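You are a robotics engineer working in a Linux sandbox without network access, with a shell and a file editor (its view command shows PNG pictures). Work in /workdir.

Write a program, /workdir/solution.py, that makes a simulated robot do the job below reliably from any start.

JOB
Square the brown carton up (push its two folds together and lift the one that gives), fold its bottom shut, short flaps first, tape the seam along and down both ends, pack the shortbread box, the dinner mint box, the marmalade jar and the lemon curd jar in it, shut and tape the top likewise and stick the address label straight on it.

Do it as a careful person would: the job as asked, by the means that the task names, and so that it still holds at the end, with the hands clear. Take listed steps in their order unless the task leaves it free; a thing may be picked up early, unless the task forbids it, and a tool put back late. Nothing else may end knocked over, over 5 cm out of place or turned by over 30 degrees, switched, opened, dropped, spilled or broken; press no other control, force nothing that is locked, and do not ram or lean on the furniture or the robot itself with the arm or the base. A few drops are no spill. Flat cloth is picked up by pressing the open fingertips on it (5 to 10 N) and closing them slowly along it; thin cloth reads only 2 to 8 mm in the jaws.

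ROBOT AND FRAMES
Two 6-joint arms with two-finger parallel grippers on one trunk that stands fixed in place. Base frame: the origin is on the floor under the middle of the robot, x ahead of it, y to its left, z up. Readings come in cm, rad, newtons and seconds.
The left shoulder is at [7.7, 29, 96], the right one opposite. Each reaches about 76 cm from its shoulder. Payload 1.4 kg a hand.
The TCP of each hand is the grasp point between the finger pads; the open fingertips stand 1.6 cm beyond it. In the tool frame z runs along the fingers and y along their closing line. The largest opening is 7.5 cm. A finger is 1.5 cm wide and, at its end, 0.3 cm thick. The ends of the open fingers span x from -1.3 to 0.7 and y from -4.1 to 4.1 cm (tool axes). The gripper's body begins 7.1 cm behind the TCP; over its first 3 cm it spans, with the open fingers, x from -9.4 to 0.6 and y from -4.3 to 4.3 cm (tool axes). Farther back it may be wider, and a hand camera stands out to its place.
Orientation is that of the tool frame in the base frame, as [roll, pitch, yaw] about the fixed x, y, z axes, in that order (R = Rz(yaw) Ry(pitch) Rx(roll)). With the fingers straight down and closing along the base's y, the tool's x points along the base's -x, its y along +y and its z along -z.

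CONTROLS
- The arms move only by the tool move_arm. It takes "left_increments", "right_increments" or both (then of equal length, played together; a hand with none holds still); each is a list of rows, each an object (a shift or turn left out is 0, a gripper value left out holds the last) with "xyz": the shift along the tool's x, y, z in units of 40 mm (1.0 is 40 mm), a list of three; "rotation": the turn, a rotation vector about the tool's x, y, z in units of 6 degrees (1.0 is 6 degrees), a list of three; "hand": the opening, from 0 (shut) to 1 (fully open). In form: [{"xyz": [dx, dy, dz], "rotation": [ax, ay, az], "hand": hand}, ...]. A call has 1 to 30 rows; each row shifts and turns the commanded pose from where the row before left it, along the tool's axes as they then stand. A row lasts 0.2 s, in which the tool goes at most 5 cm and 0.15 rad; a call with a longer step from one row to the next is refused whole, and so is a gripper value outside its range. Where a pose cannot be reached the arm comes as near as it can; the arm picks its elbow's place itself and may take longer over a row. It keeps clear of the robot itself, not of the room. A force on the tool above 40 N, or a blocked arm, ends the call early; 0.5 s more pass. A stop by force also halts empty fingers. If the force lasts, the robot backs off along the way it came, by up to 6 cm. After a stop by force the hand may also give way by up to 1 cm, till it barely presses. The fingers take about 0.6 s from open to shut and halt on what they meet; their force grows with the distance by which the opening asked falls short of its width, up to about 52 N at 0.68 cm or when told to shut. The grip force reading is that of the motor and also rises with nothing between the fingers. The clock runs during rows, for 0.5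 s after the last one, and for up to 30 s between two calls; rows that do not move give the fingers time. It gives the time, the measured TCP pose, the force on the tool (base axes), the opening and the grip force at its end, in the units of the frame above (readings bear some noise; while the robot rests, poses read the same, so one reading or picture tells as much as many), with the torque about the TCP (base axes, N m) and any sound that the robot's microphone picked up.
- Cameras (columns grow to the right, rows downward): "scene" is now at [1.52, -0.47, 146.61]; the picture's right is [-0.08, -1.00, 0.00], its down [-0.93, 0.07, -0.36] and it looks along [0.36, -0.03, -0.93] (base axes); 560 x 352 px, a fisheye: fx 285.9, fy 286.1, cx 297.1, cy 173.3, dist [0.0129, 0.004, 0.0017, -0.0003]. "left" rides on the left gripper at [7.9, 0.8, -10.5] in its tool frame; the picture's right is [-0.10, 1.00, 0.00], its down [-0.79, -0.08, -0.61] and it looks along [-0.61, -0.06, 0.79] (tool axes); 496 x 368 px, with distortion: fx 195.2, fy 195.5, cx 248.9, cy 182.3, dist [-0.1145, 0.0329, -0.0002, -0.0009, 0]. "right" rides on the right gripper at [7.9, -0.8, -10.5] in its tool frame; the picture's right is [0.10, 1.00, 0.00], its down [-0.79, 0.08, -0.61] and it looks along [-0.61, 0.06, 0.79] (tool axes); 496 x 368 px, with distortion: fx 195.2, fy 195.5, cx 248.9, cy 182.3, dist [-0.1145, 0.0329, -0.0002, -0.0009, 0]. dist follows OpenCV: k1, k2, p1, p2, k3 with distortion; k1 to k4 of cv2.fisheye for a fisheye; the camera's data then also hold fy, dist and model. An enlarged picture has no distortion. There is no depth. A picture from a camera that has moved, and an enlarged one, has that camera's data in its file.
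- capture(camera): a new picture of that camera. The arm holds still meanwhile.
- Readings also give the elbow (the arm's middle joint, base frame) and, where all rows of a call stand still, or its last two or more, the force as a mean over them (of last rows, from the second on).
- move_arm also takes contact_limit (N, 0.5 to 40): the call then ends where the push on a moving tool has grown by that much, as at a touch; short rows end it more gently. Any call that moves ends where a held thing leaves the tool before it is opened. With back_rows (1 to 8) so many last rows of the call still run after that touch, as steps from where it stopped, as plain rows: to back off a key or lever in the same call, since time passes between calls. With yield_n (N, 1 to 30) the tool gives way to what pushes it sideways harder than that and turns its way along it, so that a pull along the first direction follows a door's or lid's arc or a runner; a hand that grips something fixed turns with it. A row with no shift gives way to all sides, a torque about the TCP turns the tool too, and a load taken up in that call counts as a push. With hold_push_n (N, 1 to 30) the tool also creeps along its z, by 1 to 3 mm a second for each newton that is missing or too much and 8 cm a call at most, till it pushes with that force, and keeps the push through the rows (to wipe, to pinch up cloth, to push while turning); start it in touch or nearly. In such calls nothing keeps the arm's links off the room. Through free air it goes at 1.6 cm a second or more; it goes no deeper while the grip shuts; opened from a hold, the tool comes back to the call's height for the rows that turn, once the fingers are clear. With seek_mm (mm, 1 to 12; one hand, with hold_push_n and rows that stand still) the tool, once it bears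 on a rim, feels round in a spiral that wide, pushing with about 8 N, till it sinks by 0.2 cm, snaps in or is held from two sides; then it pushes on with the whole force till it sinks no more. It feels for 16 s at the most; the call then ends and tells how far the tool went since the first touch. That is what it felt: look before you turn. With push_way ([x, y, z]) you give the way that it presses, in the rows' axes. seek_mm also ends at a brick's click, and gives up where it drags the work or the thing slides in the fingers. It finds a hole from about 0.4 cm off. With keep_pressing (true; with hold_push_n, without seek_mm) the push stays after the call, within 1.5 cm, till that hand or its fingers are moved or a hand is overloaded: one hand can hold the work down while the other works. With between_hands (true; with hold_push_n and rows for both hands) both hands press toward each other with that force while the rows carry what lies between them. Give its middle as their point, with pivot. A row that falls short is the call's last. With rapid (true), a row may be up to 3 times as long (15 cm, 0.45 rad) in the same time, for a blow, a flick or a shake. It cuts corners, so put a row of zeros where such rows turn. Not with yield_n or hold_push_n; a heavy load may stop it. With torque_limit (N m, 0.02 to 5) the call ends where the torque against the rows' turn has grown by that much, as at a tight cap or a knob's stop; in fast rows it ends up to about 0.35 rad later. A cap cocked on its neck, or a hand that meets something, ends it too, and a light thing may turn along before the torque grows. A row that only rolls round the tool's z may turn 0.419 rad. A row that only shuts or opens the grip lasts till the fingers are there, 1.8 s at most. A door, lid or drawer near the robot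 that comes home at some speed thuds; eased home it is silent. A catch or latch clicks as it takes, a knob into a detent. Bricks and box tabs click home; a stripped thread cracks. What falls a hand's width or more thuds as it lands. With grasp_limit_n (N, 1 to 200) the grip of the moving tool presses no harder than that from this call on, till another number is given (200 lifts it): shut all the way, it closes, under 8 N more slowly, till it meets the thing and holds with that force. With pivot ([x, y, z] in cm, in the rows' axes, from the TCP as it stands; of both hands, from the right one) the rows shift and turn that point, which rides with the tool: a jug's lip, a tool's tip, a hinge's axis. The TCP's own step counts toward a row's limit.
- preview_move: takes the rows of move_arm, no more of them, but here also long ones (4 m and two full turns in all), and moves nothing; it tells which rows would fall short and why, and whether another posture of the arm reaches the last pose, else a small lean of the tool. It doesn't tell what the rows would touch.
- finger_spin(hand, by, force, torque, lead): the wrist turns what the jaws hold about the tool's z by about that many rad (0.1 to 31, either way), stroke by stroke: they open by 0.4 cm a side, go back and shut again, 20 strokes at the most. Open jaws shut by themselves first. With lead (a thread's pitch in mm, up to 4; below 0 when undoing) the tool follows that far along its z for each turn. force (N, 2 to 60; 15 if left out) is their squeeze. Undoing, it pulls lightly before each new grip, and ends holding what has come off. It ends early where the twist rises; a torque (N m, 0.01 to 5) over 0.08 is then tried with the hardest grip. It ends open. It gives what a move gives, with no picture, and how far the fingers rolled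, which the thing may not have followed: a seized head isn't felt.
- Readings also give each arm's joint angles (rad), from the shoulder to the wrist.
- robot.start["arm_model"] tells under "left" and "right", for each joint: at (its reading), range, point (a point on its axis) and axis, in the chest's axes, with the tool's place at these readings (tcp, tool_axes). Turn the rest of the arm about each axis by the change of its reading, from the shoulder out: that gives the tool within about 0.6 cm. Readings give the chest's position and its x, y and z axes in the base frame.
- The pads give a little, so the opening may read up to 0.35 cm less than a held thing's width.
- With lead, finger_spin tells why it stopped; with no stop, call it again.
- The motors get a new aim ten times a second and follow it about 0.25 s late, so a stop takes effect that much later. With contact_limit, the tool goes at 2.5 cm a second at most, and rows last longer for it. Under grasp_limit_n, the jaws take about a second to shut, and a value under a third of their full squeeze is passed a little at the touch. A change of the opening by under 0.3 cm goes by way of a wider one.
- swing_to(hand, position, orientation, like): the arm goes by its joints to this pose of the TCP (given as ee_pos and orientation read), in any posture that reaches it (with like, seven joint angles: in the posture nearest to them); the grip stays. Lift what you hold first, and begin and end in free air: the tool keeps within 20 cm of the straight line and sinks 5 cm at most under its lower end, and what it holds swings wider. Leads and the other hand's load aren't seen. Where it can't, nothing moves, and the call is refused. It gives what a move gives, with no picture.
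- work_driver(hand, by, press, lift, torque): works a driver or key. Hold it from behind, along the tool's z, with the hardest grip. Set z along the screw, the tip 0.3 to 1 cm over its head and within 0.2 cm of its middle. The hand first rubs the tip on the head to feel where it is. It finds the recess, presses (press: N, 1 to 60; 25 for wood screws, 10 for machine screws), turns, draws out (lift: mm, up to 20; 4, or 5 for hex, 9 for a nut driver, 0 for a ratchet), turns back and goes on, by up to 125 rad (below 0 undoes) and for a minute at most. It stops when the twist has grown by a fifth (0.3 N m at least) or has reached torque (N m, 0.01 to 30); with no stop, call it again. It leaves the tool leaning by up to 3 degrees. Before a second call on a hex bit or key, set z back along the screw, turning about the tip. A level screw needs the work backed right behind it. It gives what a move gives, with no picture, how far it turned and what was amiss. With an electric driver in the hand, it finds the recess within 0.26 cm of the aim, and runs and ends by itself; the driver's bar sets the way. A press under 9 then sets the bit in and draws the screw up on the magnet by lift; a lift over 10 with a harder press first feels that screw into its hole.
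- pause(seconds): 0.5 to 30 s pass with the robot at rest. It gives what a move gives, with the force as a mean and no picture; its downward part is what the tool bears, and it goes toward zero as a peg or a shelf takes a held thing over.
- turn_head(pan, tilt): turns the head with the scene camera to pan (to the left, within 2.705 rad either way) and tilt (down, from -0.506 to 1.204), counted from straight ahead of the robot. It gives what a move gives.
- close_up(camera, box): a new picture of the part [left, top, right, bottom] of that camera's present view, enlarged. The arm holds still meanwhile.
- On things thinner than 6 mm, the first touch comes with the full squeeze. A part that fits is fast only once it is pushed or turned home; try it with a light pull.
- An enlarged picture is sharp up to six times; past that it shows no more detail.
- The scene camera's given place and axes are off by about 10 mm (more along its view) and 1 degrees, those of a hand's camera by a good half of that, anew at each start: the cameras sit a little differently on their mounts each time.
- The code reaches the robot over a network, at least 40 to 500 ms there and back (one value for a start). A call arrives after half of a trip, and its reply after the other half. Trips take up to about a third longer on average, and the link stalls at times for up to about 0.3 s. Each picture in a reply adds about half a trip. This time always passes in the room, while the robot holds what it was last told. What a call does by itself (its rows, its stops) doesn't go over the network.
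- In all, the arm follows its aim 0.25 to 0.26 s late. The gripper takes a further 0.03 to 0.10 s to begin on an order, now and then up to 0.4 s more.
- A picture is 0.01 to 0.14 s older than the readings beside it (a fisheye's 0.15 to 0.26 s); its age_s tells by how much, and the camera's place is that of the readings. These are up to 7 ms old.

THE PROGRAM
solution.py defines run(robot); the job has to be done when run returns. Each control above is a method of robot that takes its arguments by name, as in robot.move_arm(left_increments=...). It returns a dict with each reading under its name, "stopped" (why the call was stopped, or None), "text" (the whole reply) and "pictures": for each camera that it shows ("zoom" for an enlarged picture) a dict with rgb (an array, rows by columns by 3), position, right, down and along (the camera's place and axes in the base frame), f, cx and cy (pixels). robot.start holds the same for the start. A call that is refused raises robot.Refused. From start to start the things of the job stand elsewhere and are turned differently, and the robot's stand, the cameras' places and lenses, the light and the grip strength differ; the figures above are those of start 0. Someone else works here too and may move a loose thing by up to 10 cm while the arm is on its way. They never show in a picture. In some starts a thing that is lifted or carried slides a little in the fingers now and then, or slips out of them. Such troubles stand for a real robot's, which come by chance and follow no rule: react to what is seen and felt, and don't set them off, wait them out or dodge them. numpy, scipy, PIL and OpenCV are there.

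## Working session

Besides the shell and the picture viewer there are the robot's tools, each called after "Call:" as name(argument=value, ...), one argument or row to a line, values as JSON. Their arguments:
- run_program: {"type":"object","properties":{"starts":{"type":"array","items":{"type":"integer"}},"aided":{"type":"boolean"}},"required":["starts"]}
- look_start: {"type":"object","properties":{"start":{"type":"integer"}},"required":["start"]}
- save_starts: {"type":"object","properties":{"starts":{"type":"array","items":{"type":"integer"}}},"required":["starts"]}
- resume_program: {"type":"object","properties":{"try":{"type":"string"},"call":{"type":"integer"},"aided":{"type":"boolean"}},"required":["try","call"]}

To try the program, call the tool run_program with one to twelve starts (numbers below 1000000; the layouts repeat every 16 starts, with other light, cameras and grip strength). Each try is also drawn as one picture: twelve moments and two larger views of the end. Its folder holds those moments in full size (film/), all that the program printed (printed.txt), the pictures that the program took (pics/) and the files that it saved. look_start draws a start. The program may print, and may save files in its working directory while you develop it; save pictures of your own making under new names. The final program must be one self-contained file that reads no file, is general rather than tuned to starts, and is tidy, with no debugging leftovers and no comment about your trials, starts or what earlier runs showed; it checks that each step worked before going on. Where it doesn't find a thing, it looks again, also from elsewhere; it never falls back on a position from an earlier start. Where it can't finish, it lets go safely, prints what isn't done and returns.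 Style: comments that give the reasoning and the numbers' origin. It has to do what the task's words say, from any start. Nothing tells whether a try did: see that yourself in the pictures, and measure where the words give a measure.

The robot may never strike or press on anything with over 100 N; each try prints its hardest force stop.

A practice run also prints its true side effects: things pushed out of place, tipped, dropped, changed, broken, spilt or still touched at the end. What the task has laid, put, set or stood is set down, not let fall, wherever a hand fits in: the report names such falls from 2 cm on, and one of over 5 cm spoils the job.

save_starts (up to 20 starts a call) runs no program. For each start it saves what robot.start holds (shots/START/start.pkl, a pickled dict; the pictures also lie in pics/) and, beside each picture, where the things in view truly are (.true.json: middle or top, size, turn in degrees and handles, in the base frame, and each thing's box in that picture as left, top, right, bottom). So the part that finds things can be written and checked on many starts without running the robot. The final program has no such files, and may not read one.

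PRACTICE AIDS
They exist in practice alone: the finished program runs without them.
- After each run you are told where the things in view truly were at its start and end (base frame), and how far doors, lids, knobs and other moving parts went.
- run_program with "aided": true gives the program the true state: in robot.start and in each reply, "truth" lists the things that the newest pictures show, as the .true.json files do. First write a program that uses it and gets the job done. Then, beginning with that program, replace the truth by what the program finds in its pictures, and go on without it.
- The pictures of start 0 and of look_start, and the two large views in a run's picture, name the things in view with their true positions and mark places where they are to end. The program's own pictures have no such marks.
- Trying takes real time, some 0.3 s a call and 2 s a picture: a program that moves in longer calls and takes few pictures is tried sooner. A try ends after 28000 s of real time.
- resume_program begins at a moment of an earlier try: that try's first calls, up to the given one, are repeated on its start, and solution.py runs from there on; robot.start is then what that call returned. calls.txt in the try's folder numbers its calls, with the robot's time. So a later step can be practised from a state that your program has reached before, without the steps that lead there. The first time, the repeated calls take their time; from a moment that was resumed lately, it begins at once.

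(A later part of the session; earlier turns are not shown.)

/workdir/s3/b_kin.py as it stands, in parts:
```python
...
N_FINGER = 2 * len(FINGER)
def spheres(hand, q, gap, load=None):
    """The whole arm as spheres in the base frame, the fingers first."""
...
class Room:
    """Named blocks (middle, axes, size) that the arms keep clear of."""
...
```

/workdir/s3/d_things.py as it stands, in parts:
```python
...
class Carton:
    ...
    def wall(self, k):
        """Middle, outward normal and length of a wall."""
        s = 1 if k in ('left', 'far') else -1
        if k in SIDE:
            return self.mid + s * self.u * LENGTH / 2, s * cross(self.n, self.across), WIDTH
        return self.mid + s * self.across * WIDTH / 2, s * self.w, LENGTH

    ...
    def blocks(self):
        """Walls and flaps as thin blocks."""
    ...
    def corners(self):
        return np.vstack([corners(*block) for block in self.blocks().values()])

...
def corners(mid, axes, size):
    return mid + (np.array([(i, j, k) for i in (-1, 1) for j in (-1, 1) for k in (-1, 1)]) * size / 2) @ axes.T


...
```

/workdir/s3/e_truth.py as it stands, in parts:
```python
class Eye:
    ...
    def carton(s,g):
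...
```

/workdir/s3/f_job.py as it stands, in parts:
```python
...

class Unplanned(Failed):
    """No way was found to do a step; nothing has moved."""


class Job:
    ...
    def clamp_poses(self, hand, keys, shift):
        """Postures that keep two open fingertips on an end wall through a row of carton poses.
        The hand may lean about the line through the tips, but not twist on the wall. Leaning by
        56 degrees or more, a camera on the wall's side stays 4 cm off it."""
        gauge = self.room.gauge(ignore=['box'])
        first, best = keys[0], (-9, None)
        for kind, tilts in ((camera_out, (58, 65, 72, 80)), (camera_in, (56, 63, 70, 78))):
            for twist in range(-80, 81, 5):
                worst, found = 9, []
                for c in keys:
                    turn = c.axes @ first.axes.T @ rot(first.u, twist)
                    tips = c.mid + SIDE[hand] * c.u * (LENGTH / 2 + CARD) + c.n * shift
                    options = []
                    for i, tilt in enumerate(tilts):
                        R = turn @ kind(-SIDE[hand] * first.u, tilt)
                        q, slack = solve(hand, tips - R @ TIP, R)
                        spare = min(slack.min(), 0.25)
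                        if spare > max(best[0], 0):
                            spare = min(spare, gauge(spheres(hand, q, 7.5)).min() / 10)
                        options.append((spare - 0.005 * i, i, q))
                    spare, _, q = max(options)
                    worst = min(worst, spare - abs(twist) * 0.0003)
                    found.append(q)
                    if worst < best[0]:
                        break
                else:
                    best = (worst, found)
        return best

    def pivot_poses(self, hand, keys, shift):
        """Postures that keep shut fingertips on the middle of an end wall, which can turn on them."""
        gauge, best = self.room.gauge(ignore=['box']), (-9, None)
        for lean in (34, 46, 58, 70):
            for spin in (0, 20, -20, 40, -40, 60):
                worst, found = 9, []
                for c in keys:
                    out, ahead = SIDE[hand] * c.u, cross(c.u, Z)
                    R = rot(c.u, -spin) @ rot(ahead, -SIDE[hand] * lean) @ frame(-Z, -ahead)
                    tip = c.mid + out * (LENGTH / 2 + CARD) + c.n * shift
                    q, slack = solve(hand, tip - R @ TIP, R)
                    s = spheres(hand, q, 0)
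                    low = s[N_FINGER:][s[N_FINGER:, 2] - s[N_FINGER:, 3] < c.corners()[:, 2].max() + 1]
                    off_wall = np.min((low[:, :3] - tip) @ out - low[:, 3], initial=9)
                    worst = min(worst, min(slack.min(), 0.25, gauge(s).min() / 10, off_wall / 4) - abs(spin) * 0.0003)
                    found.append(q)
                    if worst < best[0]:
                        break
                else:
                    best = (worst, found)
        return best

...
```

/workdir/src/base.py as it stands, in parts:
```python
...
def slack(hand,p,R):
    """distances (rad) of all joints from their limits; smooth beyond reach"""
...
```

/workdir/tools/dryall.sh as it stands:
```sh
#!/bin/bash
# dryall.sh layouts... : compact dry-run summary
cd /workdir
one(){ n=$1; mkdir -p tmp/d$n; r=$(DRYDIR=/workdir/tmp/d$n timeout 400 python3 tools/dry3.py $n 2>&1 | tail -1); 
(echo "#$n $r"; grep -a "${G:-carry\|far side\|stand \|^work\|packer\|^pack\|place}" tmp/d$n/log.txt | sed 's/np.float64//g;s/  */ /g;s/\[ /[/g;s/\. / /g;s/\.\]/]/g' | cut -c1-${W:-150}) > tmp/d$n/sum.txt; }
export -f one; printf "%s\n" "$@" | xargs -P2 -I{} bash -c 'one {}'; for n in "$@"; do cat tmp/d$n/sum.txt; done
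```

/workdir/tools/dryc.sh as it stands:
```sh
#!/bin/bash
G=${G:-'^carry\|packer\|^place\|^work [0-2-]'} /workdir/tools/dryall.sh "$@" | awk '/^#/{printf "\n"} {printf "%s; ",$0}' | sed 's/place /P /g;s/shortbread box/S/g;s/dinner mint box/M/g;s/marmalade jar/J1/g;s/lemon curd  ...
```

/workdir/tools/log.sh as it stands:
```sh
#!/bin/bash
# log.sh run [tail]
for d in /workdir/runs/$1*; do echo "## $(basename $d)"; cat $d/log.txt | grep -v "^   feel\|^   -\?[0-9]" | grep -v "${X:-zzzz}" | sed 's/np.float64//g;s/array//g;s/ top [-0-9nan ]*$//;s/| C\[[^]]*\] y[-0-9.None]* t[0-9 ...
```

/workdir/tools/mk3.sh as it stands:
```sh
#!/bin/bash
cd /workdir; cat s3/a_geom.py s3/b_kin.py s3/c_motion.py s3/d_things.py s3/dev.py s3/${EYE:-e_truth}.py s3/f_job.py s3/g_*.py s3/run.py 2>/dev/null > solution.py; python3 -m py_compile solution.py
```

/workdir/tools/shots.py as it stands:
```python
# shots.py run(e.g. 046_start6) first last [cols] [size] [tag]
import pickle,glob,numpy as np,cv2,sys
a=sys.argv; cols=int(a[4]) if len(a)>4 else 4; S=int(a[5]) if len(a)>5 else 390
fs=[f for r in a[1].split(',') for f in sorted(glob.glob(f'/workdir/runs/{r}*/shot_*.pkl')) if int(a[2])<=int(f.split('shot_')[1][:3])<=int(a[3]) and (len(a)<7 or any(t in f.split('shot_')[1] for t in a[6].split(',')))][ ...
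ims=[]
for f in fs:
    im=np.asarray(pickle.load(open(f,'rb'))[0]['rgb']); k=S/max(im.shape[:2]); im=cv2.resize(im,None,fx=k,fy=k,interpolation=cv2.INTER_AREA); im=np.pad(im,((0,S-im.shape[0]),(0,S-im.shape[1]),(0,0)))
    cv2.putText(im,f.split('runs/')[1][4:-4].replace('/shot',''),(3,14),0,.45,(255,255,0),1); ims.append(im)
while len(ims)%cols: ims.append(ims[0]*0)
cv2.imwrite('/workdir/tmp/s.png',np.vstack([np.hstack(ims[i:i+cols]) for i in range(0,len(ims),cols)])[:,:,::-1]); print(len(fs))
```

```bash
cd /workdir; python3 - <<'E'
f='s3/f_job.py'; s=open(f).read()
s=s.replace("(camera_in, (56, 63, 70, 78))","(camera_in, (56, 48, 63, 42, 72))")
s=s.replace("""but not twist on the wall. Leaning by
        56 degrees or more, a camera on the wall's side stays 4 cm off it.\"\"\"
        gauge = self.room.gauge(ignore=['box'])
        first, best = keys[0], (-9, None)""","""but not twist on the wall.\"\"\"
        gauge, off_card = self.room.gauge(ignore=['box']), [card_gauge(c) for c in keys]
        first, best = keys[0], (-9, None)""")
s=s.replace("""                for c in keys:
                    turn = c.axes""","""                for c, card in zip(keys, off_card):
                    turn = c.axes""")
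s=s.replace("""                            spare = min(spare, gauge(spheres(hand, q, 7.5)).min() / 10)""","""                            s = spheres(hand, q, 7.5)
                            spare = min(spare, gauge(s).min() / 10, (card(s).min() - 2) / 10)""")
s=s.replace("class Unplanned(","""def card_gauge(c):
    \"\"\"Clearance of an arm, but for its fingers, from a carton.\"\"\"
    room = Room()
    room.blocks = c.blocks()
    return room.gauge(touch=['box'])


class Unplanned(""")
s=s.replace("""        gauge, best = self.room.gauge(ignore=['box']), (-9, None)
        for lean in""","""        gauge, off_card = self.room.gauge(ignore=['box']), [card_gauge(c) for c in keys]
        best = (-9, None)
        for lean in""")
s=s.replace("""                for c in keys:
                    out, ahead""","""                for c, card in zip(keys, off_card):
                    out, ahead""")
s=s.replace("""                    low = s[N_FINGER:][s[N_FINGER:, 2] - s[N_FINGER:, 3] < c.corners()[:, 2].max() + 1]
                    off_wall = np.min((low[:, :3] - tip) @ out - low[:, 3], initial=9)
                    worst = min(worst, min(slack.min(), 0.25, gauge(s).min() / 10, off_wall / 4) - abs(spin) * 0.0003)
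""","""                    spare = min(slack.min(), 0.25, gauge(s).min() / 10, (card(s).min() - 0.5) / 6)
                    worst = min(worst, spare - abs(spin) * 0.0003)
""")
open(f,'w').write(s)
E
tools/mk3.sh; G='^carry\|packer\|^work [0-2-]\|FAILED' tools/dryc.sh 0 2 3 7 1 6
```

```text
#0 dry ok 640 s 266 calls; c [40 -8] 0.18 Tp; c [44 -16] 125 0.18 Tp; c [44 -8] 0.07 TT; c [40 -16] 0.18 Tp; packer right -0.84 0.81; c [44 -16] 125 0.18 Tp; 
#2 dry ok 566 s 226 calls; c [42 -12] 0.18 Tp; c [40 -16] 124 0.21 TT; c [36 -8] 0.18 TT; c [32 -2] 0.12 pT; packer left 0.72 0.81; work 1.94 60; c [36 -16] 122 0.18 Tp; 
#3 dry ok 617 s 249 calls; c [36 -8] 0.2 TT; c [40 -16] 124 0.21 TT; c [40 -8] 0.17 TT; c [38 -18] 0.18 Tp; packer right -0.92 0.85; c [40 -16] 124 0.18 Tp; 
#7 dry ok 577 s 227 calls; c [36 -8] 0.2 TT; c [40 -16] 124 0.21 TT; c [36 -8] 0.21 TT; c [34 -8] 0.15 Tp; packer left 0.4 0.87; work 1.86 60; c [40 -18] 122 0.18 Tp; 
#1 dry ok 583 s 232 calls; c [36 0] 0.18 pT; c [34 -6] 0.18 pT; work 1.48 26; c [38 -4] 135 0.1 Tp; c [36 2] 0.13 pT; c [32 2] 0.17 pT; packer left 0.81 0.73; work 0.52 29; c [38 0] 139 0.04 pp; 
#6 dry ok 559 s 225 calls; c [36 -8] 0.18 Tp; c [40 -16] 124 0.19 TT; c [40 -8] 0.19 TT; c [34 -10] 0.18 Tp; packer left 0.19 0.86; work 2.21 52; c [40 -16] 124 0.18 Tp; 
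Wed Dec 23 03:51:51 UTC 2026
```

Call:
run_program(
  starts=[0,2,3,7],
  aided=true,
)

```text
start 0: the program ran to its end; ended at 270 s after 158 calls; force stops 0; side effects: none; picture: runs/053_start0/film.png
truly, at the start (base frame, cm): shortbread box middle [65.5, 14.0, 75.8], turned 95.0 degrees; brown carton inside top [43.0, 0.0, 82.8], turned -90.0 degrees; dinner mint box middle [66.2, -5.2, 75.5], turned 116.0 degrees; marmalade jar middle [49.9, 34.3, 77.0], turned 111.0 degrees; lemon curd jar middle [41.6, 35.6, 77.0], turned -94.0 degrees; address label middle [68.5, -23.5, 81.5], turned -90.0 degrees; brown carton left bottom flap middle [38.5, 3.5, 74.9], turned to 0.0 degrees (shut 90.0, open 0.0); brown carton front bottom flap middle [38.1, 0.0, 74.2], turned to 0.0 degrees (shut 90.0, open 0.0); brown carton left wall middle [47.5, 3.5, 74.9], turned to 2.0 degrees (shut 90.0, open 0.0); red tape gun middle [51.4, -41.6, 76.9], turned 10.0 degrees; brown carton right bottom flap middle [38.5, -20.5, 74.5], turned to -0.0 degrees (shut 90.0, open 0.0); brown carton left top flap middle [56.5, 3.5, 74.9], turned to 0.0 degrees (shut 90.0, open 0.0); brown carton back bottom flap middle [38.1, -17.0, 75.2], turned to 0.0 degrees (shut 90.0, open 0.0); brown carton back wall middle [47.5, -17.0, 75.2], turned to 178.0 degrees (shut 90.0, open 0.0); microwave timer dial middle [58.0, 46.6, 100.7], turned to 0.0 degrees (shut 0.0, open 300.0); microwave power dial middle [58.0, 46.6, 110.4], turned to 180.0 degrees (shut 0.0, open 180.0)
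truly, at the end (base frame, cm): brown carton middle [43.3, -23.1, 87.6], turned -41.0 degrees; shortbread box middle [40.2, 26.0, 75.8], turned -165.0 degrees; brown carton inside top [48.9, -16.5, 92.1], turned -41.0 degrees; dinner mint box middle [55.6, 25.8, 75.5], turned -154.0 degrees; marmalade jar middle [49.9, 34.3, 77.0], turned 111.0 degrees; lemon curd jar middle [41.6, 35.6, 77.0], turned -94.0 degrees; address label middle [68.5, -23.5, 81.5], turned -90.0 degrees; microwave timer dial middle [58.0, 46.6, 100.7], turned to 0.0 degrees (shut 0.0, open 300.0); brown carton front bottom flap middle [46.1, -19.8, 92.7], turned to 90.2 degrees (shut 90.0, open 0.0); microwave power dial middle [58.0, 46.6, 110.4], turned to 180.0 degrees (shut 0.0, open 180.0); brown carton front top flap middle [43.3, -23.0, 78.3], turned to 0.6 degrees (shut 90.0, open 0.0); brown carton right bottom flap middle [54.9, -21.6, 92.3], turned to 89.9 degrees (shut 90.0, open 0.0); red tape gun middle [50.5, -40.5, 76.9], turned 42.0 degrees; brown carton left bottom flap middle [42.9, -11.4, 92.3], turned to 89.9 degrees (shut 90.0, open 0.0); brown carton right wall middle [58.2, -24.4, 87.6], turned to 89.8 degrees (shut 90.0, open 0.0); brown carton back bottom flap middle [51.8, -13.2, 92.7], turned to 90.2 degrees (shut 90.0, open 0.0)
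truly, parts that move: brown carton left bottom flap turns from 90 (shut) to 0 (open) degrees: 0 at the start, 0 to 150.6 on the way, 89.9 at the end; brown carton front bottom flap turns from 90 (shut) to 0 (open) degrees: 0 at the start, -1.5 to 90.3 on the way, 90.2 at the end; brown carton left wall turns from 90 (shut) to 0 (open) degrees: 2 at the start, 2 to 135 on the way, 89.8 at the end; brown carton right bottom flap turns from 90 (shut) to 0 (open) degrees: -0 at the start, -0 to 141.4 on the way, 89.9 at the end; brown carton left top flap turns from 90 (shut) to 0 (open) degrees: 0 at the start, 0 to 1.1 on the way, 1 at the end; brown carton back bottom flap turns from 90 (shut) to 0 (open) degrees: 0 at the start, -1.4 to 90.3 on the way, 90.2 at the end; brown carton back wall turns from 90 (shut) to 0 (open) degrees: 178 at the start, 45 to 178 on the way, 90.2 at the end; microwave timer dial turns from 0 (shut) to 300 (open) degrees: 0 at the start, 0 to 0 on the way, 0 at the end
the arms cannot move the carton to any free place

start 2: the program ran to its end; ended at 163 s after 90 calls; force stops 0; side effects: none; picture: runs/053_start2/film.png
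truly, at the start (base frame, cm): brown carton middle [33.3, -10.4, 74.2], turned -95.0 degrees; shortbread box middle [48.2, 17.4, 75.8], turned -81.0 degrees; brown carton inside top [28.9, -10.0, 82.8], turned -95.0 degrees; dinner mint box middle [51.0, 4.6, 75.5], turned 162.0 degrees; marmalade jar middle [31.3, 9.2, 77.0], turned -65.0 degrees; lemon curd jar middle [39.3, 24.4, 77.0], turned 80.0 degrees; address label middle [59.4, -34.4, 81.5], turned -74.0 degrees; microwave timer dial middle [48.0, 36.6, 100.7], turned to 0.0 degrees (shut 0.0, open 300.0); brown carton back wall middle [31.8, -27.3, 75.2], turned to 178.0 degrees (shut 90.0, open 0.0); brown carton back top flap middle [41.1, -28.2, 75.2], turned to 0.0 degrees (shut 90.0, open 0.0); brown carton left wall middle [33.6, -6.9, 74.9], turned to 2.0 degrees (shut 90.0, open 0.0); brown carton front top flap middle [42.6, -11.3, 74.2], turned to 0.0 degrees (shut 90.0, open 0.0); microwave power dial middle [48.0, 36.6, 110.4], turned to 180.0 degrees (shut 0.0, open 180.0); brown carton back bottom flap middle [22.4, -26.5, 75.2], turned to 0.0 degrees (shut 90.0, open 0.0); brown carton left top flap middle [42.6, -7.7, 74.9], turned to 0.0 degrees (shut 90.0, open 0.0); brown carton front bottom flap middle [24.0, -9.6, 74.2], turned to 0.0 degrees (shut 90.0, open 0.0)
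truly, at the end (base frame, cm): brown carton middle [34.2, -19.0, 87.6], turned -39.0 degrees; shortbread box middle [48.2, 17.4, 75.8], turned -81.0 degrees; dinner mint box middle [51.0, 4.6, 75.5], turned 162.0 degrees; marmalade jar middle [30.4, 18.2, 77.0], turned -65.0 degrees; lemon curd jar middle [39.3, 24.4, 77.0], turned 80.0 degrees; address label middle [59.4, -34.4, 81.5], turned -74.0 degrees; brown carton left wall middle [32.5, -7.7, 87.6], turned to 62.8 degrees (shut 90.0, open 0.0); brown carton right wall middle [51.5, -23.0, 87.6], turned to 62.8 degrees (shut 90.0, open 0.0); brown carton left top flap middle [32.5, -7.6, 78.6], turned to -1.1 degrees (shut 90.0, open 0.0); brown carton left bottom flap middle [33.3, -9.3, 96.2], turned to 24.8 degrees (shut 90.0, open 0.0); brown carton right top flap middle [51.5, -23.1, 78.6], turned to -1.4 degrees (shut 90.0, open 0.0); brown carton right bottom flap middle [50.7, -21.4, 96.2], turned to 24.5 degrees (shut 90.0, open 0.0); label feeder middle [61.9, -33.7, 77.7], turned -74.0 degrees; brown carton back wall middle [49.9, -11.7, 87.6], turned to 117.2 degrees (shut 90.0, open 0.0); brown carton front top flap middle [34.1, -19.0, 78.3], turned to -0.6 degrees (shut 90.0, open 0.0); brown carton front bottom flap middle [33.5, -19.9, 96.9], turned to -15.0 degrees (shut 90.0, open 0.0)
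truly, parts that move: microwave timer dial turns from 0 (shut) to 300 (open) degrees: 0 at the start, 0 to 0 on the way, 0 at the end; brown carton back wall turns from 90 (shut) to 0 (open) degrees: 178 at the start, 45 to 178 on the way, 117.2 at the end; brown carton back top flap turns from 90 (shut) to 0 (open) degrees: 0 at the start, -0.2 to 5.5 on the way, 5.4 at the end; brown carton left wall turns from 90 (shut) to 0 (open) degrees: 2 at the start, 2 to 135.1 on the way, 62.8 at the end; brown carton front top flap turns from 90 (shut) to 0 (open) degrees: 0 at the start, -1.1 to 0.1 on the way, -0.6 at the end; microwave power dial turns from 0 (shut) to 180 (open) degrees: 180 at the start, 180 to 180 on the way, 180 at the end; brown carton back bottom flap turns from 90 (shut) to 0 (open) degrees: 0 at the start, -32 to 0 on the way, -14.8 at the end; brown carton left top flap turns from 90 (shut) to 0 (open) degrees: 0 at the start, -1.1 to 2.4 on the way, -1.1 at the end
a pose is out of reach

start 3: the program ran to its end; ended at 484 s after 220 calls; force stops 0; side effects: none; picture: runs/053_start3/film.png
truly, at the start (base frame, cm): shortbread box middle [39.6, 16.0, 75.8], turned 178.0 degrees; brown carton inside top [39.2, -6.7, 82.8], turned -98.0 degrees; dinner mint box middle [63.6, 9.5, 75.5], turned 110.0 degrees; marmalade jar middle [58.4, 21.0, 77.0], turned 179.0 degrees; lemon curd jar middle [40.1, 25.6, 77.0], turned 11.0 degrees; address label middle [67.1, -29.1, 81.5], turned -84.0 degrees; brown carton front bottom flap middle [34.4, -6.0, 74.2], turned to 0.0 degrees (shut 90.0, open 0.0); brown carton left bottom flap middle [35.3, -2.6, 74.9], turned to 0.0 degrees (shut 90.0, open 0.0); brown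 carton back bottom flap middle [31.9, -22.8, 75.2], turned to 0.0 degrees (shut 90.0, open 0.0); brown carton left wall middle [44.2, -3.9, 74.9], turned to 2.0 degrees (shut 90.0, open 0.0); brown carton back wall middle [41.1, -24.2, 75.2], turned to 178.0 degrees (shut 90.0, open 0.0); brown carton front top flap middle [52.9, -8.8, 74.2], turned to 0.0 degrees (shut 90.0, open 0.0); brown carton left top flap middle [53.1, -5.2, 74.9], turned to 0.0 degrees (shut 90.0, open 0.0); brown carton back top flap middle [50.4, -25.6, 75.2], turned to 0.0 degrees (shut 90.0, open 0.0); microwave timer dial middle [53.0, 41.7, 100.7], turned to 0.0 degrees (shut 0.0, open 300.0); microwave power dial middle [53.0, 41.7, 110.4], turned to 180.0 degrees (shut 0.0, open 180.0)
truly, at the end (base frame, cm): brown carton middle [38.5, -8.2, 79.2], turned -99.0 degrees; shortbread box middle [33.3, -6.7, 76.5], turned 80.0 degrees; brown carton inside top [30.0, -6.9, 74.8], turned -99.0 degrees; dinner mint box middle [26.1, -6.6, 76.2], turned 81.0 degrees; marmalade jar middle [33.6, -15.4, 77.7], turned 115.0 degrees; lemon curd jar middle [25.1, -15.5, 77.7], turned -75.0 degrees; address label middle [67.1, -29.1, 81.5], turned -84.0 degrees; brown carton left wall middle [31.8, 5.1, 79.2], turned to 89.2 degrees (shut 90.0, open 0.0); brown carton right wall middle [28.1, -19.0, 79.2], turned to 89.2 degrees (shut 90.0, open 0.0); brown carton left top flap middle [31.2, 1.2, 85.8], turned to 64.3 degrees (shut 90.0, open 0.0); brown carton right top flap middle [28.6, -15.2, 85.9], turned to 63.0 degrees (shut 90.0, open 0.0); brown carton left bottom flap middle [31.2, 0.8, 74.5], turned to 89.7 degrees (shut 90.0, open 0.0); brown carton right bottom flap middle [28.7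, -14.8, 74.5], turned to 89.7 degrees (shut 90.0, open 0.0); brown carton back wall middle [21.3, -5.8, 79.2], turned to 90.8 degrees (shut 90.0, open 0.0); brown carton front bottom flap middle [34.3, -7.6, 74.2], turned to 90.0 degrees (shut 90.0, open 0.0); brown carton back bottom flap middle [25.6, -6.4, 74.2], turned to 90.0 degrees (shut 90.0, open 0.0)
truly, parts that move: brown carton front bottom flap turns from 90 (shut) to 0 (open) degrees: 0 at the start, -1.5 to 90.2 on the way, 90 at the end; brown carton left bottom flap turns from 90 (shut) to 0 (open) degrees: 0 at the start, 0 to 133.3 on the way, 89.7 at the end; brown carton back bottom flap turns from 90 (shut) to 0 (open) degrees: 0 at the start, -1.5 to 90.3 on the way, 90 at the end; brown carton left wall turns from 90 (shut) to 0 (open) degrees: 2 at the start, 2 to 135 on the way, 89.2 at the end; brown carton back wall turns from 90 (shut) to 0 (open) degrees: 178 at the start, 45 to 178 on the way, 90.8 at the end; brown carton front top flap turns from 90 (shut) to 0 (open) degrees: 0 at the start, -1 to 2 on the way, -0.8 at the end; brown carton left top flap turns from 90 (shut) to 0 (open) degrees: 0 at the start, 0 to 116.6 on the way, 64.3 at the end; brown carton back top flap turns from 90 (shut) to 0 (open) degrees: 0 at the start, -1.5 to 3.5 on the way, -1.3 at the end
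a pose is out of reach

start 7: the program ran to its end; ended at 21 s after 9 calls; force stops 0; side effects: none; picture: runs/053_start7/film.png
truly, at the start (base frame, cm): brown carton middle [41.8, -10.0, 74.2], turned -106.0 degrees; shortbread box middle [55.0, 19.0, 75.8], turned 16.0 degrees; brown carton inside top [37.5, -8.7, 82.8], turned -106.0 degrees; dinner mint box middle [57.5, 5.3, 75.5], turned -15.0 degrees; marmalade jar middle [30.9, 12.4, 77.0], turned 31.0 degrees; lemon curd jar middle [28.1, 23.0, 77.0], turned 54.0 degrees; address label middle [61.4, -34.0, 81.5], turned -65.0 degrees; brown carton back bottom flap middle [28.0, -23.7, 75.2], turned to 0.0 degrees (shut 90.0, open 0.0); brown carton left bottom flap middle [34.1, -4.1, 74.9], turned to 0.0 degrees (shut 90.0, open 0.0); brown carton front bottom flap middle [32.7, -7.4, 74.2], turned to 0.0 degrees (shut 90.0, open 0.0); brown carton back wall middle [37.0, -26.3, 75.2], turned to 178.0 degrees (shut 90.0, open 0.0); brown carton left wall middle [42.7, -6.6, 74.9], turned to 2.0 degrees (shut 90.0, open 0.0); microwave timer dial middle [48.0, 36.6, 100.7], turned to 0.0 degrees (shut 0.0, open 300.0); microwave power dial middle [48.0, 36.6, 110.4], turned to 180.0 degrees (shut 0.0, open 180.0); brown carton back top flap middle [46.0, -28.9, 75.2], turned to 0.0 degrees (shut 90.0, open 0.0); brown carton front top flap middle [50.8, -12.6, 74.2], turned to 0.0 degrees (shut 90.0, open 0.0)
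truly, at the end (base frame, cm): brown carton middle [41.8, -10.0, 74.2], turned -106.0 degrees; shortbread box middle [55.0, 19.0, 75.8], turned 16.0 degrees; brown carton inside top [37.5, -8.7, 82.8], turned -106.0 degrees; dinner mint box middle [48.2, 6.9, 75.5], turned -16.0 degrees; marmalade jar middle [30.9, 12.4, 77.0], turned 31.0 degrees; lemon curd jar middle [28.1, 23.0, 77.0], turned 54.0 degrees; address label middle [61.4, -34.0, 81.5], turned -65.0 degrees; brown carton left top flap middle [51.4, -9.1, 74.9], turned to 0.0 degrees (shut 90.0, open 0.0); brown carton left wall middle [42.7, -6.6, 74.9], turned to 2.0 degrees (shut 90.0, open 0.0); leaflet middle [77.8, 2.9, 87.3], turned -88.0 degrees; brown carton front top flap middle [50.8, -12.6, 74.2], turned to 0.0 degrees (shut 90.0, open 0.0); brown carton left bottom flap middle [34.1, -4.1, 74.9], turned to 0.0 degrees (shut 90.0, open 0.0); brown carton front bottom flap middle [32.7, -7.4, 74.2], turned to 0.0 degrees (shut 90.0, open 0.0); brown carton right wall middle [36.0, -29.7, 74.5], turned to 2.0 degrees (shut 90.0, open 0.0); brown carton back wall middle [37.0, -26.3, 75.2], turned to 178.0 degrees (shut 90.0, open 0.0); brown carton back bottom flap middle [28.0, -23.7, 75.2], turned to 0.0 degrees (shut 90.0, open 0.0)
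truly, parts that move: brown carton back bottom flap turns from 90 (shut) to 0 (open) degrees: 0 at the start, 0 to 0 on the way, 0 at the end; brown carton left bottom flap turns from 90 (shut) to 0 (open) degrees: 0 at the start, 0 to 0 on the way, 0 at the end; brown carton front bottom flap turns from 90 (shut) to 0 (open) degrees: 0 at the start, 0 to 0 on the way, 0 at the end; brown carton back wall turns from 90 (shut) to 0 (open) degrees: 178 at the start, 178 to 178 on the way, 178 at the end; brown carton left wall turns from 90 (shut) to 0 (open) degrees: 2 at the start, 2 to 2 on the way, 2 at the end; microwave timer dial turns from 0 (shut) to 300 (open) degrees: 0 at the start, 0 to 0 on the way, 0 at the end; microwave power dial turns from 0 (shut) to 180 (open) degrees: 180 at the start, 180 to 180 on the way, 180 at the end; brown carton back top flap turns from 90 (shut) to 0 (open) degrees: 0 at the start, 0 to 0 on the way, 0 at the end
the dinner mint box is not in the hand
```

```bash
cd /workdir; X="^roll\|  heard\|gun off\|beside\|squeeze\|apart\|^(" W=190 tools/log.sh 053 90
```

```text
## 053_start0
place shortbread box left 4.81 [65.5 14 75.8] [40 25.5 75.8]
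pinch shortbread box left 5.02 [0.2 -0 0.4]
set [0.3 -0 0.1] 4.99 | wall 2 bot 0 -0 0 0
place dinner mint box left 3.02 [66.2 -5.2 75.5] [55 25.5 75.5]
pinch dinner mint box left 4.58 [-1.1 2.5 0.8]
set [0.2 -0.2 0.3] 4.47 | CNone yNone tNone wall 2 bot 0 -0 0 0
== ckpt room call 24 t 42.6
 see [47.6 -18.7 82.9] 84.6 92 off [0.1 -7.8 -5.4 0.1] res 0.05 4 [0, 0, 0, 0]
== ckpt square call 53 t 77.6
carry [40 -8 87.6] 88 0.18 [7.5, 0]
clamped [([0.6, 12.1, 0.9]), ([-1.1, -11.9, 0.3])] | wall 89 bot -0 -0 nan 0
carried [([0.7, 12.3, 0.4]), ([-0.7, -12 , 0.8])] | wall 98 bot -0 -0 0 0
 see [39.9 -8 87.6] 81.9 98 off [-0.1 -0.2 -6.1 0 ] res 0.03 4 [0, 0, 0, 0]
== ckpt stand call 59 t 96.5
short 135 | wall 92 bot 151 141 -2 -1
 see [40.4 -8 87.6] 83.4 92 off [0.5 0 1.5 -0 ] res 0.03 4 [84, 78, -1, -2]
work 3.0 48
carry [44 -16 87.6] 125 0.18 [7.5, 0]
clamped [([1.3, 12 , 1 ]), ([-1 , -12.1, 0.8])] | wall 89 bot 84 78 -2 -1
carried [([-6.9, 9.5, 1.6]), ([7.2, -10.5, 0.6])] | wall 92 bot 84 78 -2 nan
 see [44.7 -16.4 87.6] 122.9 92 off [0.5 0.1 -2.4 -0 ] res 0.07 4 [84, 78, -1, -1]
bar | wall 92 bot 93 97 -1 -1 top 1 nan -0 1 [0.5 -0.1 -0.3]
far 40 | wall 92 bot 93 97 -1 46 top 1 nan 1 -0 [-2.5 7.3 6.8]
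far 90 | wall 92 bot 90 89 -1 87 top 1 nan -0 nan [-4.1 6.4 1.4]
 see [45.1 -16.2 87.6] 123.0 91 off [0.5 0.2 0.1 -0 ] res 0.07 4 [88, 86, 46, -1]
near 40 | wall 90 bot 87 87 39 45 top nan -0 -0 2 [1.6 -7.5 6.8]
near 90 | wall 90 bot 90 90 88 45 top nan -0 nan 0 [4 -6.2 1.3]
 see [45.1 -16.4 87.6] 123.1 90 off [-0 -0.2 0.1 0 ] res 0.04 2 [87, 87, 45, 45]
== ckpt flaps0 call 89 t 162.0
gun gap 2.18
stand 4.98 [64.2 -33.9 76.9] 42.0
== ckpt gun call 100 t 179.4
gun gap 2.18
shut [-2.5 -4.6 1.2] [6.5 -0.4 -7.6] -240.91 | wall 90 bot 90 90 90 87
 see [45.2 -16.3 87.6] 123.1 90 off [0 0.1 0 0 ] res 0.03 3 [90, 90, 87, 90]
== ckpt hold0 call 110 t 204.4
far side 4.99 (9, 110, 62)
== ckpt far0 call 137 t 232.5
 see [48.9 -16.5 87.6] 139.6 90 off [3.8 -0.2 16.5 -0 ] res 0.05 2 [90, 90, 90, 90]
== ckpt taped0 call 158 t 270.2
FAILED the arms cannot move the carton to any free place
## 053_start2
place marmalade jar left 7.66 [31.3 9.2 77 ] [30 18 77.]
pinch marmalade jar left 5.12 [0.7 -0.6 -0.4]
set [0.2 -0 -0 ] 5.12 | wall 2 bot 0 nan 
== ckpt room call 14 t 24.1
square: the fold did not give
 see [32 -23.3 82.9] 81.7 92 off [-0.1 -0.7 -3.3 0.1] res 0.05 4 [0, 0, 0, 0]
== ckpt square call 67 t 100.8
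carry [42 -12 87.6] 88 0.18 [7.5, 0]
clamped [([1.3, 11.8, 1.5]), ([-1.6, -11.9, 0.9])] | wall 88 bot 0 -0 nan 0
carried [([0 , 10.6, 1.7]), ([-0.7, -9.7, 2.3])] | wall 44 bot -0 0 0 -0
 see [44 -12.8 87.6] 106.6 62 off [2.3 -1.2 18.6 0 ] res 0.06 4 [0, 0, 0, 0]
== ckpt stand call 73 t 120.0
short 135 | wall 62 bot 54 53 -33 -32
 see [44.1 -12.7 87.6] 111.2 71 off [0.2 0.1 4.5 0 ] res 0.04 4 [33, 29, -15, -16]
work 3.0 37
carry [40 -16 87.6] 124 0.21 [7.5, 7.5]
clamped [([-2.8, 10.9, 2.1]), ([4.1, -10.7, 0.4])] | wall 117 bot 28 27 nan -14
carried [([-3.7, 8.8, 4.2]), ([6 , -8.8, 0.7])] | wall 126 bot 25 26 nan -15
 see [35.3 -18.9 87.6] 100.7 101 off [-5.8 -2.9 -22.8 -0 ] res 0.07 4 [25, 26, -15, -16]
work 3.0 37
carry [40 -16 87.6] 124 0.21 [7.5, 7.5]
clamped [([-1.6, 11.7, 1.9]), ([2.7, -12.6, 0.4])] | wall 89 bot 25 26 nan -15
carried [([-7.2, 8.5, 1.8]), ([6.7, -9.4, 1.1])] | wall 51 bot 25 24 -15 nan
 see [42 -15.4 87.6] 141.6 63 off [2.3 1.1 18.1 0 ] res 0.06 4 [25, 24, -15, -15]
work 3.0 37
carry [40 -16 87.6] 124 0.01 [7.5, 0]
 !! 90 left hand out of reach, approached as far as the arm can: row 4 (row 4: the arm would meet the robot's body; short by 1.5 cm and 0.105 rad)
FAILED a pose is out of reach
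## 053_start3
== ckpt room call 3 t 3.8
 see [41.6 -20.6 82.9] 78.1 92 off [-0.4 -1.6 -3.9 0.1] res 0.04 4 [0, 0, 0, 0]
== ckpt square call 31 t 41.0
carry [36 -8 87.6] 88 0.2 [7.5, 7.5]
clamped [([1.7, 11.9, 0.7]), ([-2.4, -12.7, -0.1])] | wall 90 bot -0 -0 1 0
carried [([-0.3, 11.9, 1.9]), ([1.1, -12.8, 1.7])] | wall 76 bot -0 -0 1 0
 see [34.6 -8.5 87.6] 97.9 76 off [-1.8 -0.1 9.9 0 ] res 0.05 4 [0, 0, 0, 0]
== ckpt stand call 37 t 60.3
short 135 | wall 88 bot 133 140 -2 -2
 see [34.6 -7.8 87.6] 101.5 88 off [-0.1 0.7 3.6 0 ] res 0.04 4 [74, 78, -2, -2]
work 3.0 60
carry [40 -16 87.6] 124 0.21 [7.5, 7.5]
clamped [([-2 , 11.9, 1.3]), ([3.3, -13.2, -0 ])] | wall 88 bot 74 78 -2 -2
carried [([-6.2, 10.5, 1 ]), ([7.4, -11 , 0.7])] | wall 88 bot 74 78 -1 -2
 see [40.9 -16 87.6] 126.8 88 off [0.3 0.3 3.3 0 ] res 0.05 4 [74, 78, -2, -1]
bar | wall 88 bot 93 94 -1 -1 top 1 nan -0 nan [0.4 -0 -0.1]
far 40 | wall 88 bot 93 94 -1 39 top 1 nan 0 nan [-2.2 7.2 6.4]
far 90 | wall 88 bot 90 90 -1 90 top 1 nan -1 nan [-4.2 5.8 0.8]
 see [41.2 -15.9 87.6] 126.6 88 off [0.3 0.1 -0.2 0 ] res 0.06 3 [85, 89, 47, -1]
near 40 | wall 90 bot 87 87 38 44 top nan -0 -1 nan [2 -7.4 6.8]
near 90 | wall 90 bot 89 89 84 44 top nan -0 nan 0 [4.3 -5.8 1.2]
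 see [41.3 -15.4 87.6] 126.0 89 off [0.1 0.5 -0.6 0 ] res 0.02 2 [88, 88, 44, 44]
== ckpt flaps0 call 68 t 132.8
 (gun unseen)
gun gap 2.18
stand 8.66 [52.1 -40.7 76.9] 31.0
== ckpt gun call 79 t 151.6
gun gap 2.19
shut [-2.4 -3.9 0.7] [6.2 -0.1 -7.8] -250.63 | wall 89 bot 90 90 86 90
 see [41.2 -15.5 87.6] 126.1 89 off [-0.2 -0 0.1 -0 ] res 0.04 3 [90, 90, 90, 86]
== ckpt hold0 call 89 t 177.4
far side 5.21 (9, 110, 62)
== ckpt far0 call 116 t 208.1
 see [41.6 -15.5 87.6] 127.6 89 off [0.4 -0 1.5 -0 ] res 0.03 3 [90, 90, 90, 90]
== ckpt taped0 call 137 t 247.5
carry [40 -6 82.8] 88 0.06 [7.5, 7.5]
clamped [([-8.4, 7.8, 1.7]), ([8.1, -10 , -0.4])] | wall 89 bot 90 90 90 90
carried [([0.9, 12.1, 3.1]), ([-0.8, -13 , 1.3])] | wall 89 bot 90 90 90 90
 see [37.3 -6.3 82.8] 92.3 89 off [-2.8 0.2 4.3 0 ] res 0.1 4 [0, 1, 0, 0]
carry [34 -6 79.3] 88 0.11 [7.5, 7.5]
clamped [([-0.6, 12.4, 1 ]), ([1 , -12.7, 0.6])] | wall 89 bot 90 nan 90 90
carried [([1.5, 12.4, 1.9]), ([-1.2, -12.7, 1.6])] | wall 89 bot 90 nan 90 90
 see [31.7 -6.2 79.2] 87.6 89 off [-2.5 -0.1 -0.4 -0.1] res 0.06 4 [0, 1, 0, 0]
packer left 0.62 0.87
== ckpt over call 151 t 323.7
pinch marmalade jar left 5.08 [1 -0.4 0 ]
pack marmalade jar left [(-0.0, 'box flap far', 13), (0.1, 'box wall far', 13)] [(0.8, 'box flap far', 11), (0.9, 'box flap right', 57)] 1.22
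set [-0.1 0 0.6] 5.08 | wall nan bot 90 9
 see [31 -7 79.2] 80.7 89 off [-0.6 -0.8 -6.9 -0 ] res 0.04 2 [0, 0, -1, 1]
== ckpt marm call 165 t 358.6
pinch lemon curd jar left 5.12 [0.9 -0.1 -0.4]
pack lemon curd jar left [(0.0, 'box wall near', 29), (0.0, 'box flap near', 29)] [(0.6, 'box flap near', 27), (1.3, 'box flap right', 57)] 1.0
set [0.3 -0.3 1.1] 5.1 | wall nan bot 90 9
 see [30.2 -7 79.2] 81.3 89 off [-0.8 0 0.5 -0 ] res 0.04 2 [0, -2, -1, -1]
== ckpt lemo call 178 t 386.1
pinch shortbread box left 5.02 [3.2 -0.1 -0.6]
pack shortbread box left [(-0.8, 'box floor', 57), (-0.3, 'table', 57)] [(1.2, 'box flap far', 11), (2.7, 'box flap right', 31)] 0.79
set [0.2 -0 0.7] 5.02 | wall 89 bot 90 90
 see [30.2 -7 79.2] 81.3 89 off [-0 -0 0 0.] res 0.04 2 [0, -2, -1, -1]
== ckpt shor call 191 t 414.4
place dinner mint box left 8.04 [63.6 9.5 75.5] [38 25.6 75.5]
pinch dinner mint box left 4.51 [0.1 0 -0.1]
set [0.1 -0 0.5] 4.51 | wall 89 bot 90 na
pinch dinner mint box left 4.54 [0.7 -1.9 -0.4]
pack dinner mint box left [(-0.8, 'box floor', 57), (-0.3, 'table', 57)] [(1.5, 'box flap near', 29), (2.8, 'box wall near', 57)] 0.61
set [-0.1 -0.2 0.8] 4.54 | wall 89 bot 90 90
 see [29.9 -6.9 79.2] 81.5 89 off [-0.3 0.1 0.3 -0 ] res 0.02 2 [0, -1, -1, -1]
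== ckpt dinn call 214 t 460.2
short 117 | wall 89 bot 90 90 nan 90
 see [29.9 -7 79.2] 81.5 89 off [0 -0 -0 0.] res 0.1 4 [64, 63, -1, -1]
work 2.98 60
carry [42 0 79.2] 140 0.01 [7.5, 7.5]
 !! 220 right hand out of reach, approached as far as the arm can: row 26 (row 26: the arm would meet the robot's body; short by 0.6 cm and 0.0 rad)
FAILED a pose is out of reach
## 053_start7
place dinner mint box left 7.86 [57.5 5.3 75.5] [42 25.5 75.5]
pinch dinner mint box left 0.0 [-0 0 0.]
FAILED the dinner mint box is not in the hand
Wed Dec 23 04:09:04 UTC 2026
```

View /workdir/runs/053_start3/film.png

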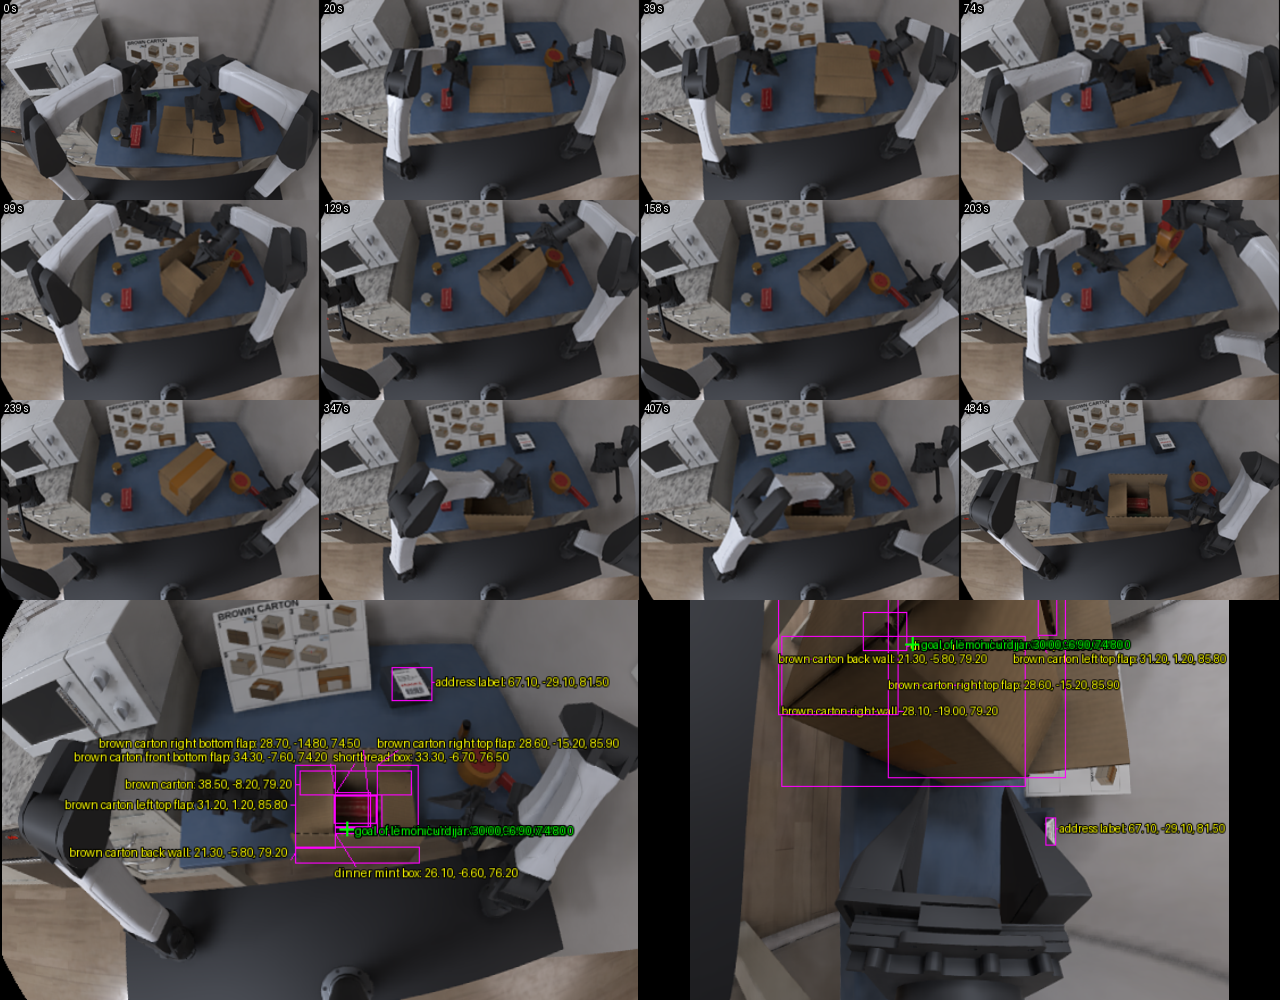

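```bash
cd /workdir; sed -n '/ckpt hold0/,/ckpt taped0/p' runs/053_start0/log.txt | grep -v "gun off" | sed 's/np.float64//g;s/array//g;s/  */ /g;s/\[ /[/g;s/\. / /g' | cut -c1-175 | tail -32; tail -3 runs/053_start3/calls.txt | cut -c1-300; python3 tools/shots.py 053_start0 136 158 4 300 gun,carton
```

```text
== ckpt hold0 call 110 t 204.4
roll (-16.5, -5, 110) read [-16.3 -0.2 -4.9] true [-16.2 -0.1 -4.9] rot [-0 0 -0.] C[37.9, -21.0, 87.6] y-57.0 t90 wall 90 bot 90 90 90 87 top 1 nan 1 
roll (-15, -5, 110) read [-14.9 0 -4.9] true [-14.8 -0 -4.8] rot [-0 0 0.] C[37.9, -21.0, 87.6] y-57.0 t90 wall 90 bot 90 90 90 87 top 1 nan 1 
roll (-13.6, -5, 110) read [-13.4 -0.1 -4.6] true [-13.8 -0.2 -4.8] rot [0 -1 -0.] C[37.9, -21.0, 87.6] y-57.0 t90 wall 90 bot 90 90 90 87 top 1 nan 1 
 heard 119 rip, rip
roll (-13.6, -1.2, 103) read [-13.1 0.3 -0.9] true [-13.5 0.2 -1.1] rot [0 -1 0.] C[37.8, -21.0, 87.7] y-57.0 t90 wall 90 bot 90 90 90 87 top 1 nan 1 
roll (-10.6, 2.25, 78) read [-10.7 0.2 2.7] true [-10.4 -0.1 2.1] rot [1 -1 2.] C[37.9, -21.0, 87.6] y-57.0 t90 wall 90 bot 90 90 90 88 top 1 nan 1 
roll (-10.4, 1.65, 78) read [-10.4 -0.3 1.7] true [-10.4 -0.1 1.8] rot [-0 -0 -1.] C[37.9, -21.0, 87.6] y-57.0 t90 wall 90 bot 90 90 90 88 top 1 nan 1 
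 heard 126 rip, rip
roll (-3, 1.65, 80) read [-2.4 -0.3 1.2] true [-2.8 -0.2 1.5] rot [-0 -1 0.] C[37.8, -21.1, 87.6] y-57.0 t90 wall 90 bot 90 90 90 90 top 1 nan 1 
far side 4.99 (9, 110, 62)
 heard 132 rip
roll (3, 1.65, 78) read [3.2 -0 1.5] true [3 0.2 1.5] rot [-0 -1 -2.] C[37.6, -21.2, 87.6] y-57.0 t90 wall 90 bot 90 90 90 90 top 1 nan na
 heard 135 rip, rip
roll (10.8, 1.65, 66) read [10.1 -0.3 1.7] true [10 -0.4 1.5] rot [1 -1 1.] C[37.6, -21.2, 87.7] y-57.0 t90 wall 90 bot 90 90 90 90 top 1 nan na
== ckpt far0 call 137 t 232.5
 heard 138 rip
roll (14.0, -0.9, 42) read [13.7 -0.1 -0.7] true [14 0.5 -1 ] rot [-1 -0 1.] C[37.5, -21.2, 87.7] y-57.0 t90 wall 90 bot 90 90 90 90 top 1 nan na
roll (13.6, -1, 42) read [13.3 -0.3 -1.1] true [13.6 -0.3 -1.2] rot [-1 1 -1.] C[37.7, -21.3, 87.7] y-56.0 t90 wall 90 bot 90 90 90 90 top 1 nan na
 heard 143 rip
roll (13.6, -4.2, 42) read [11.2 -1.6 -3.6] true [11.2 -1.6 -3.7] rot [0 1 -0.] C[42.8, -23.2, 87.7] y-40.0 t90 wall 90 bot 90 90 90 90 top 1 nan na
 heard 145 snap
roll (13.6, -4.2, 50) read [11.4 -1.4 -3.8] true [11.5 -1.5 -4 ] rot [0 1 0.] C[42.9, -23.2, 87.7] y-40.0 t90 wall 90 bot 90 90 90 90 top 1 nan na
roll (16.6, 7, 85) read [16.7 0.2 6.9] true [16.5 -0.5 6.6] rot [2 1 -3.] C[42.7, -23.1, 87.9] y-40.0 t90 wall 90 bot 90 90 90 90 top 1 nan na
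 see [48.9 -16.5 87.6] 139.6 90 off [3.8 -0.2 16.5 -0 ] res 0.05 2 [90, 90, 90, 90]
== ckpt taped0 call 158 t 270.2
218 472.4 s move_arm
219 472.5 s close_up
220 483.9 s move_arm
10
```

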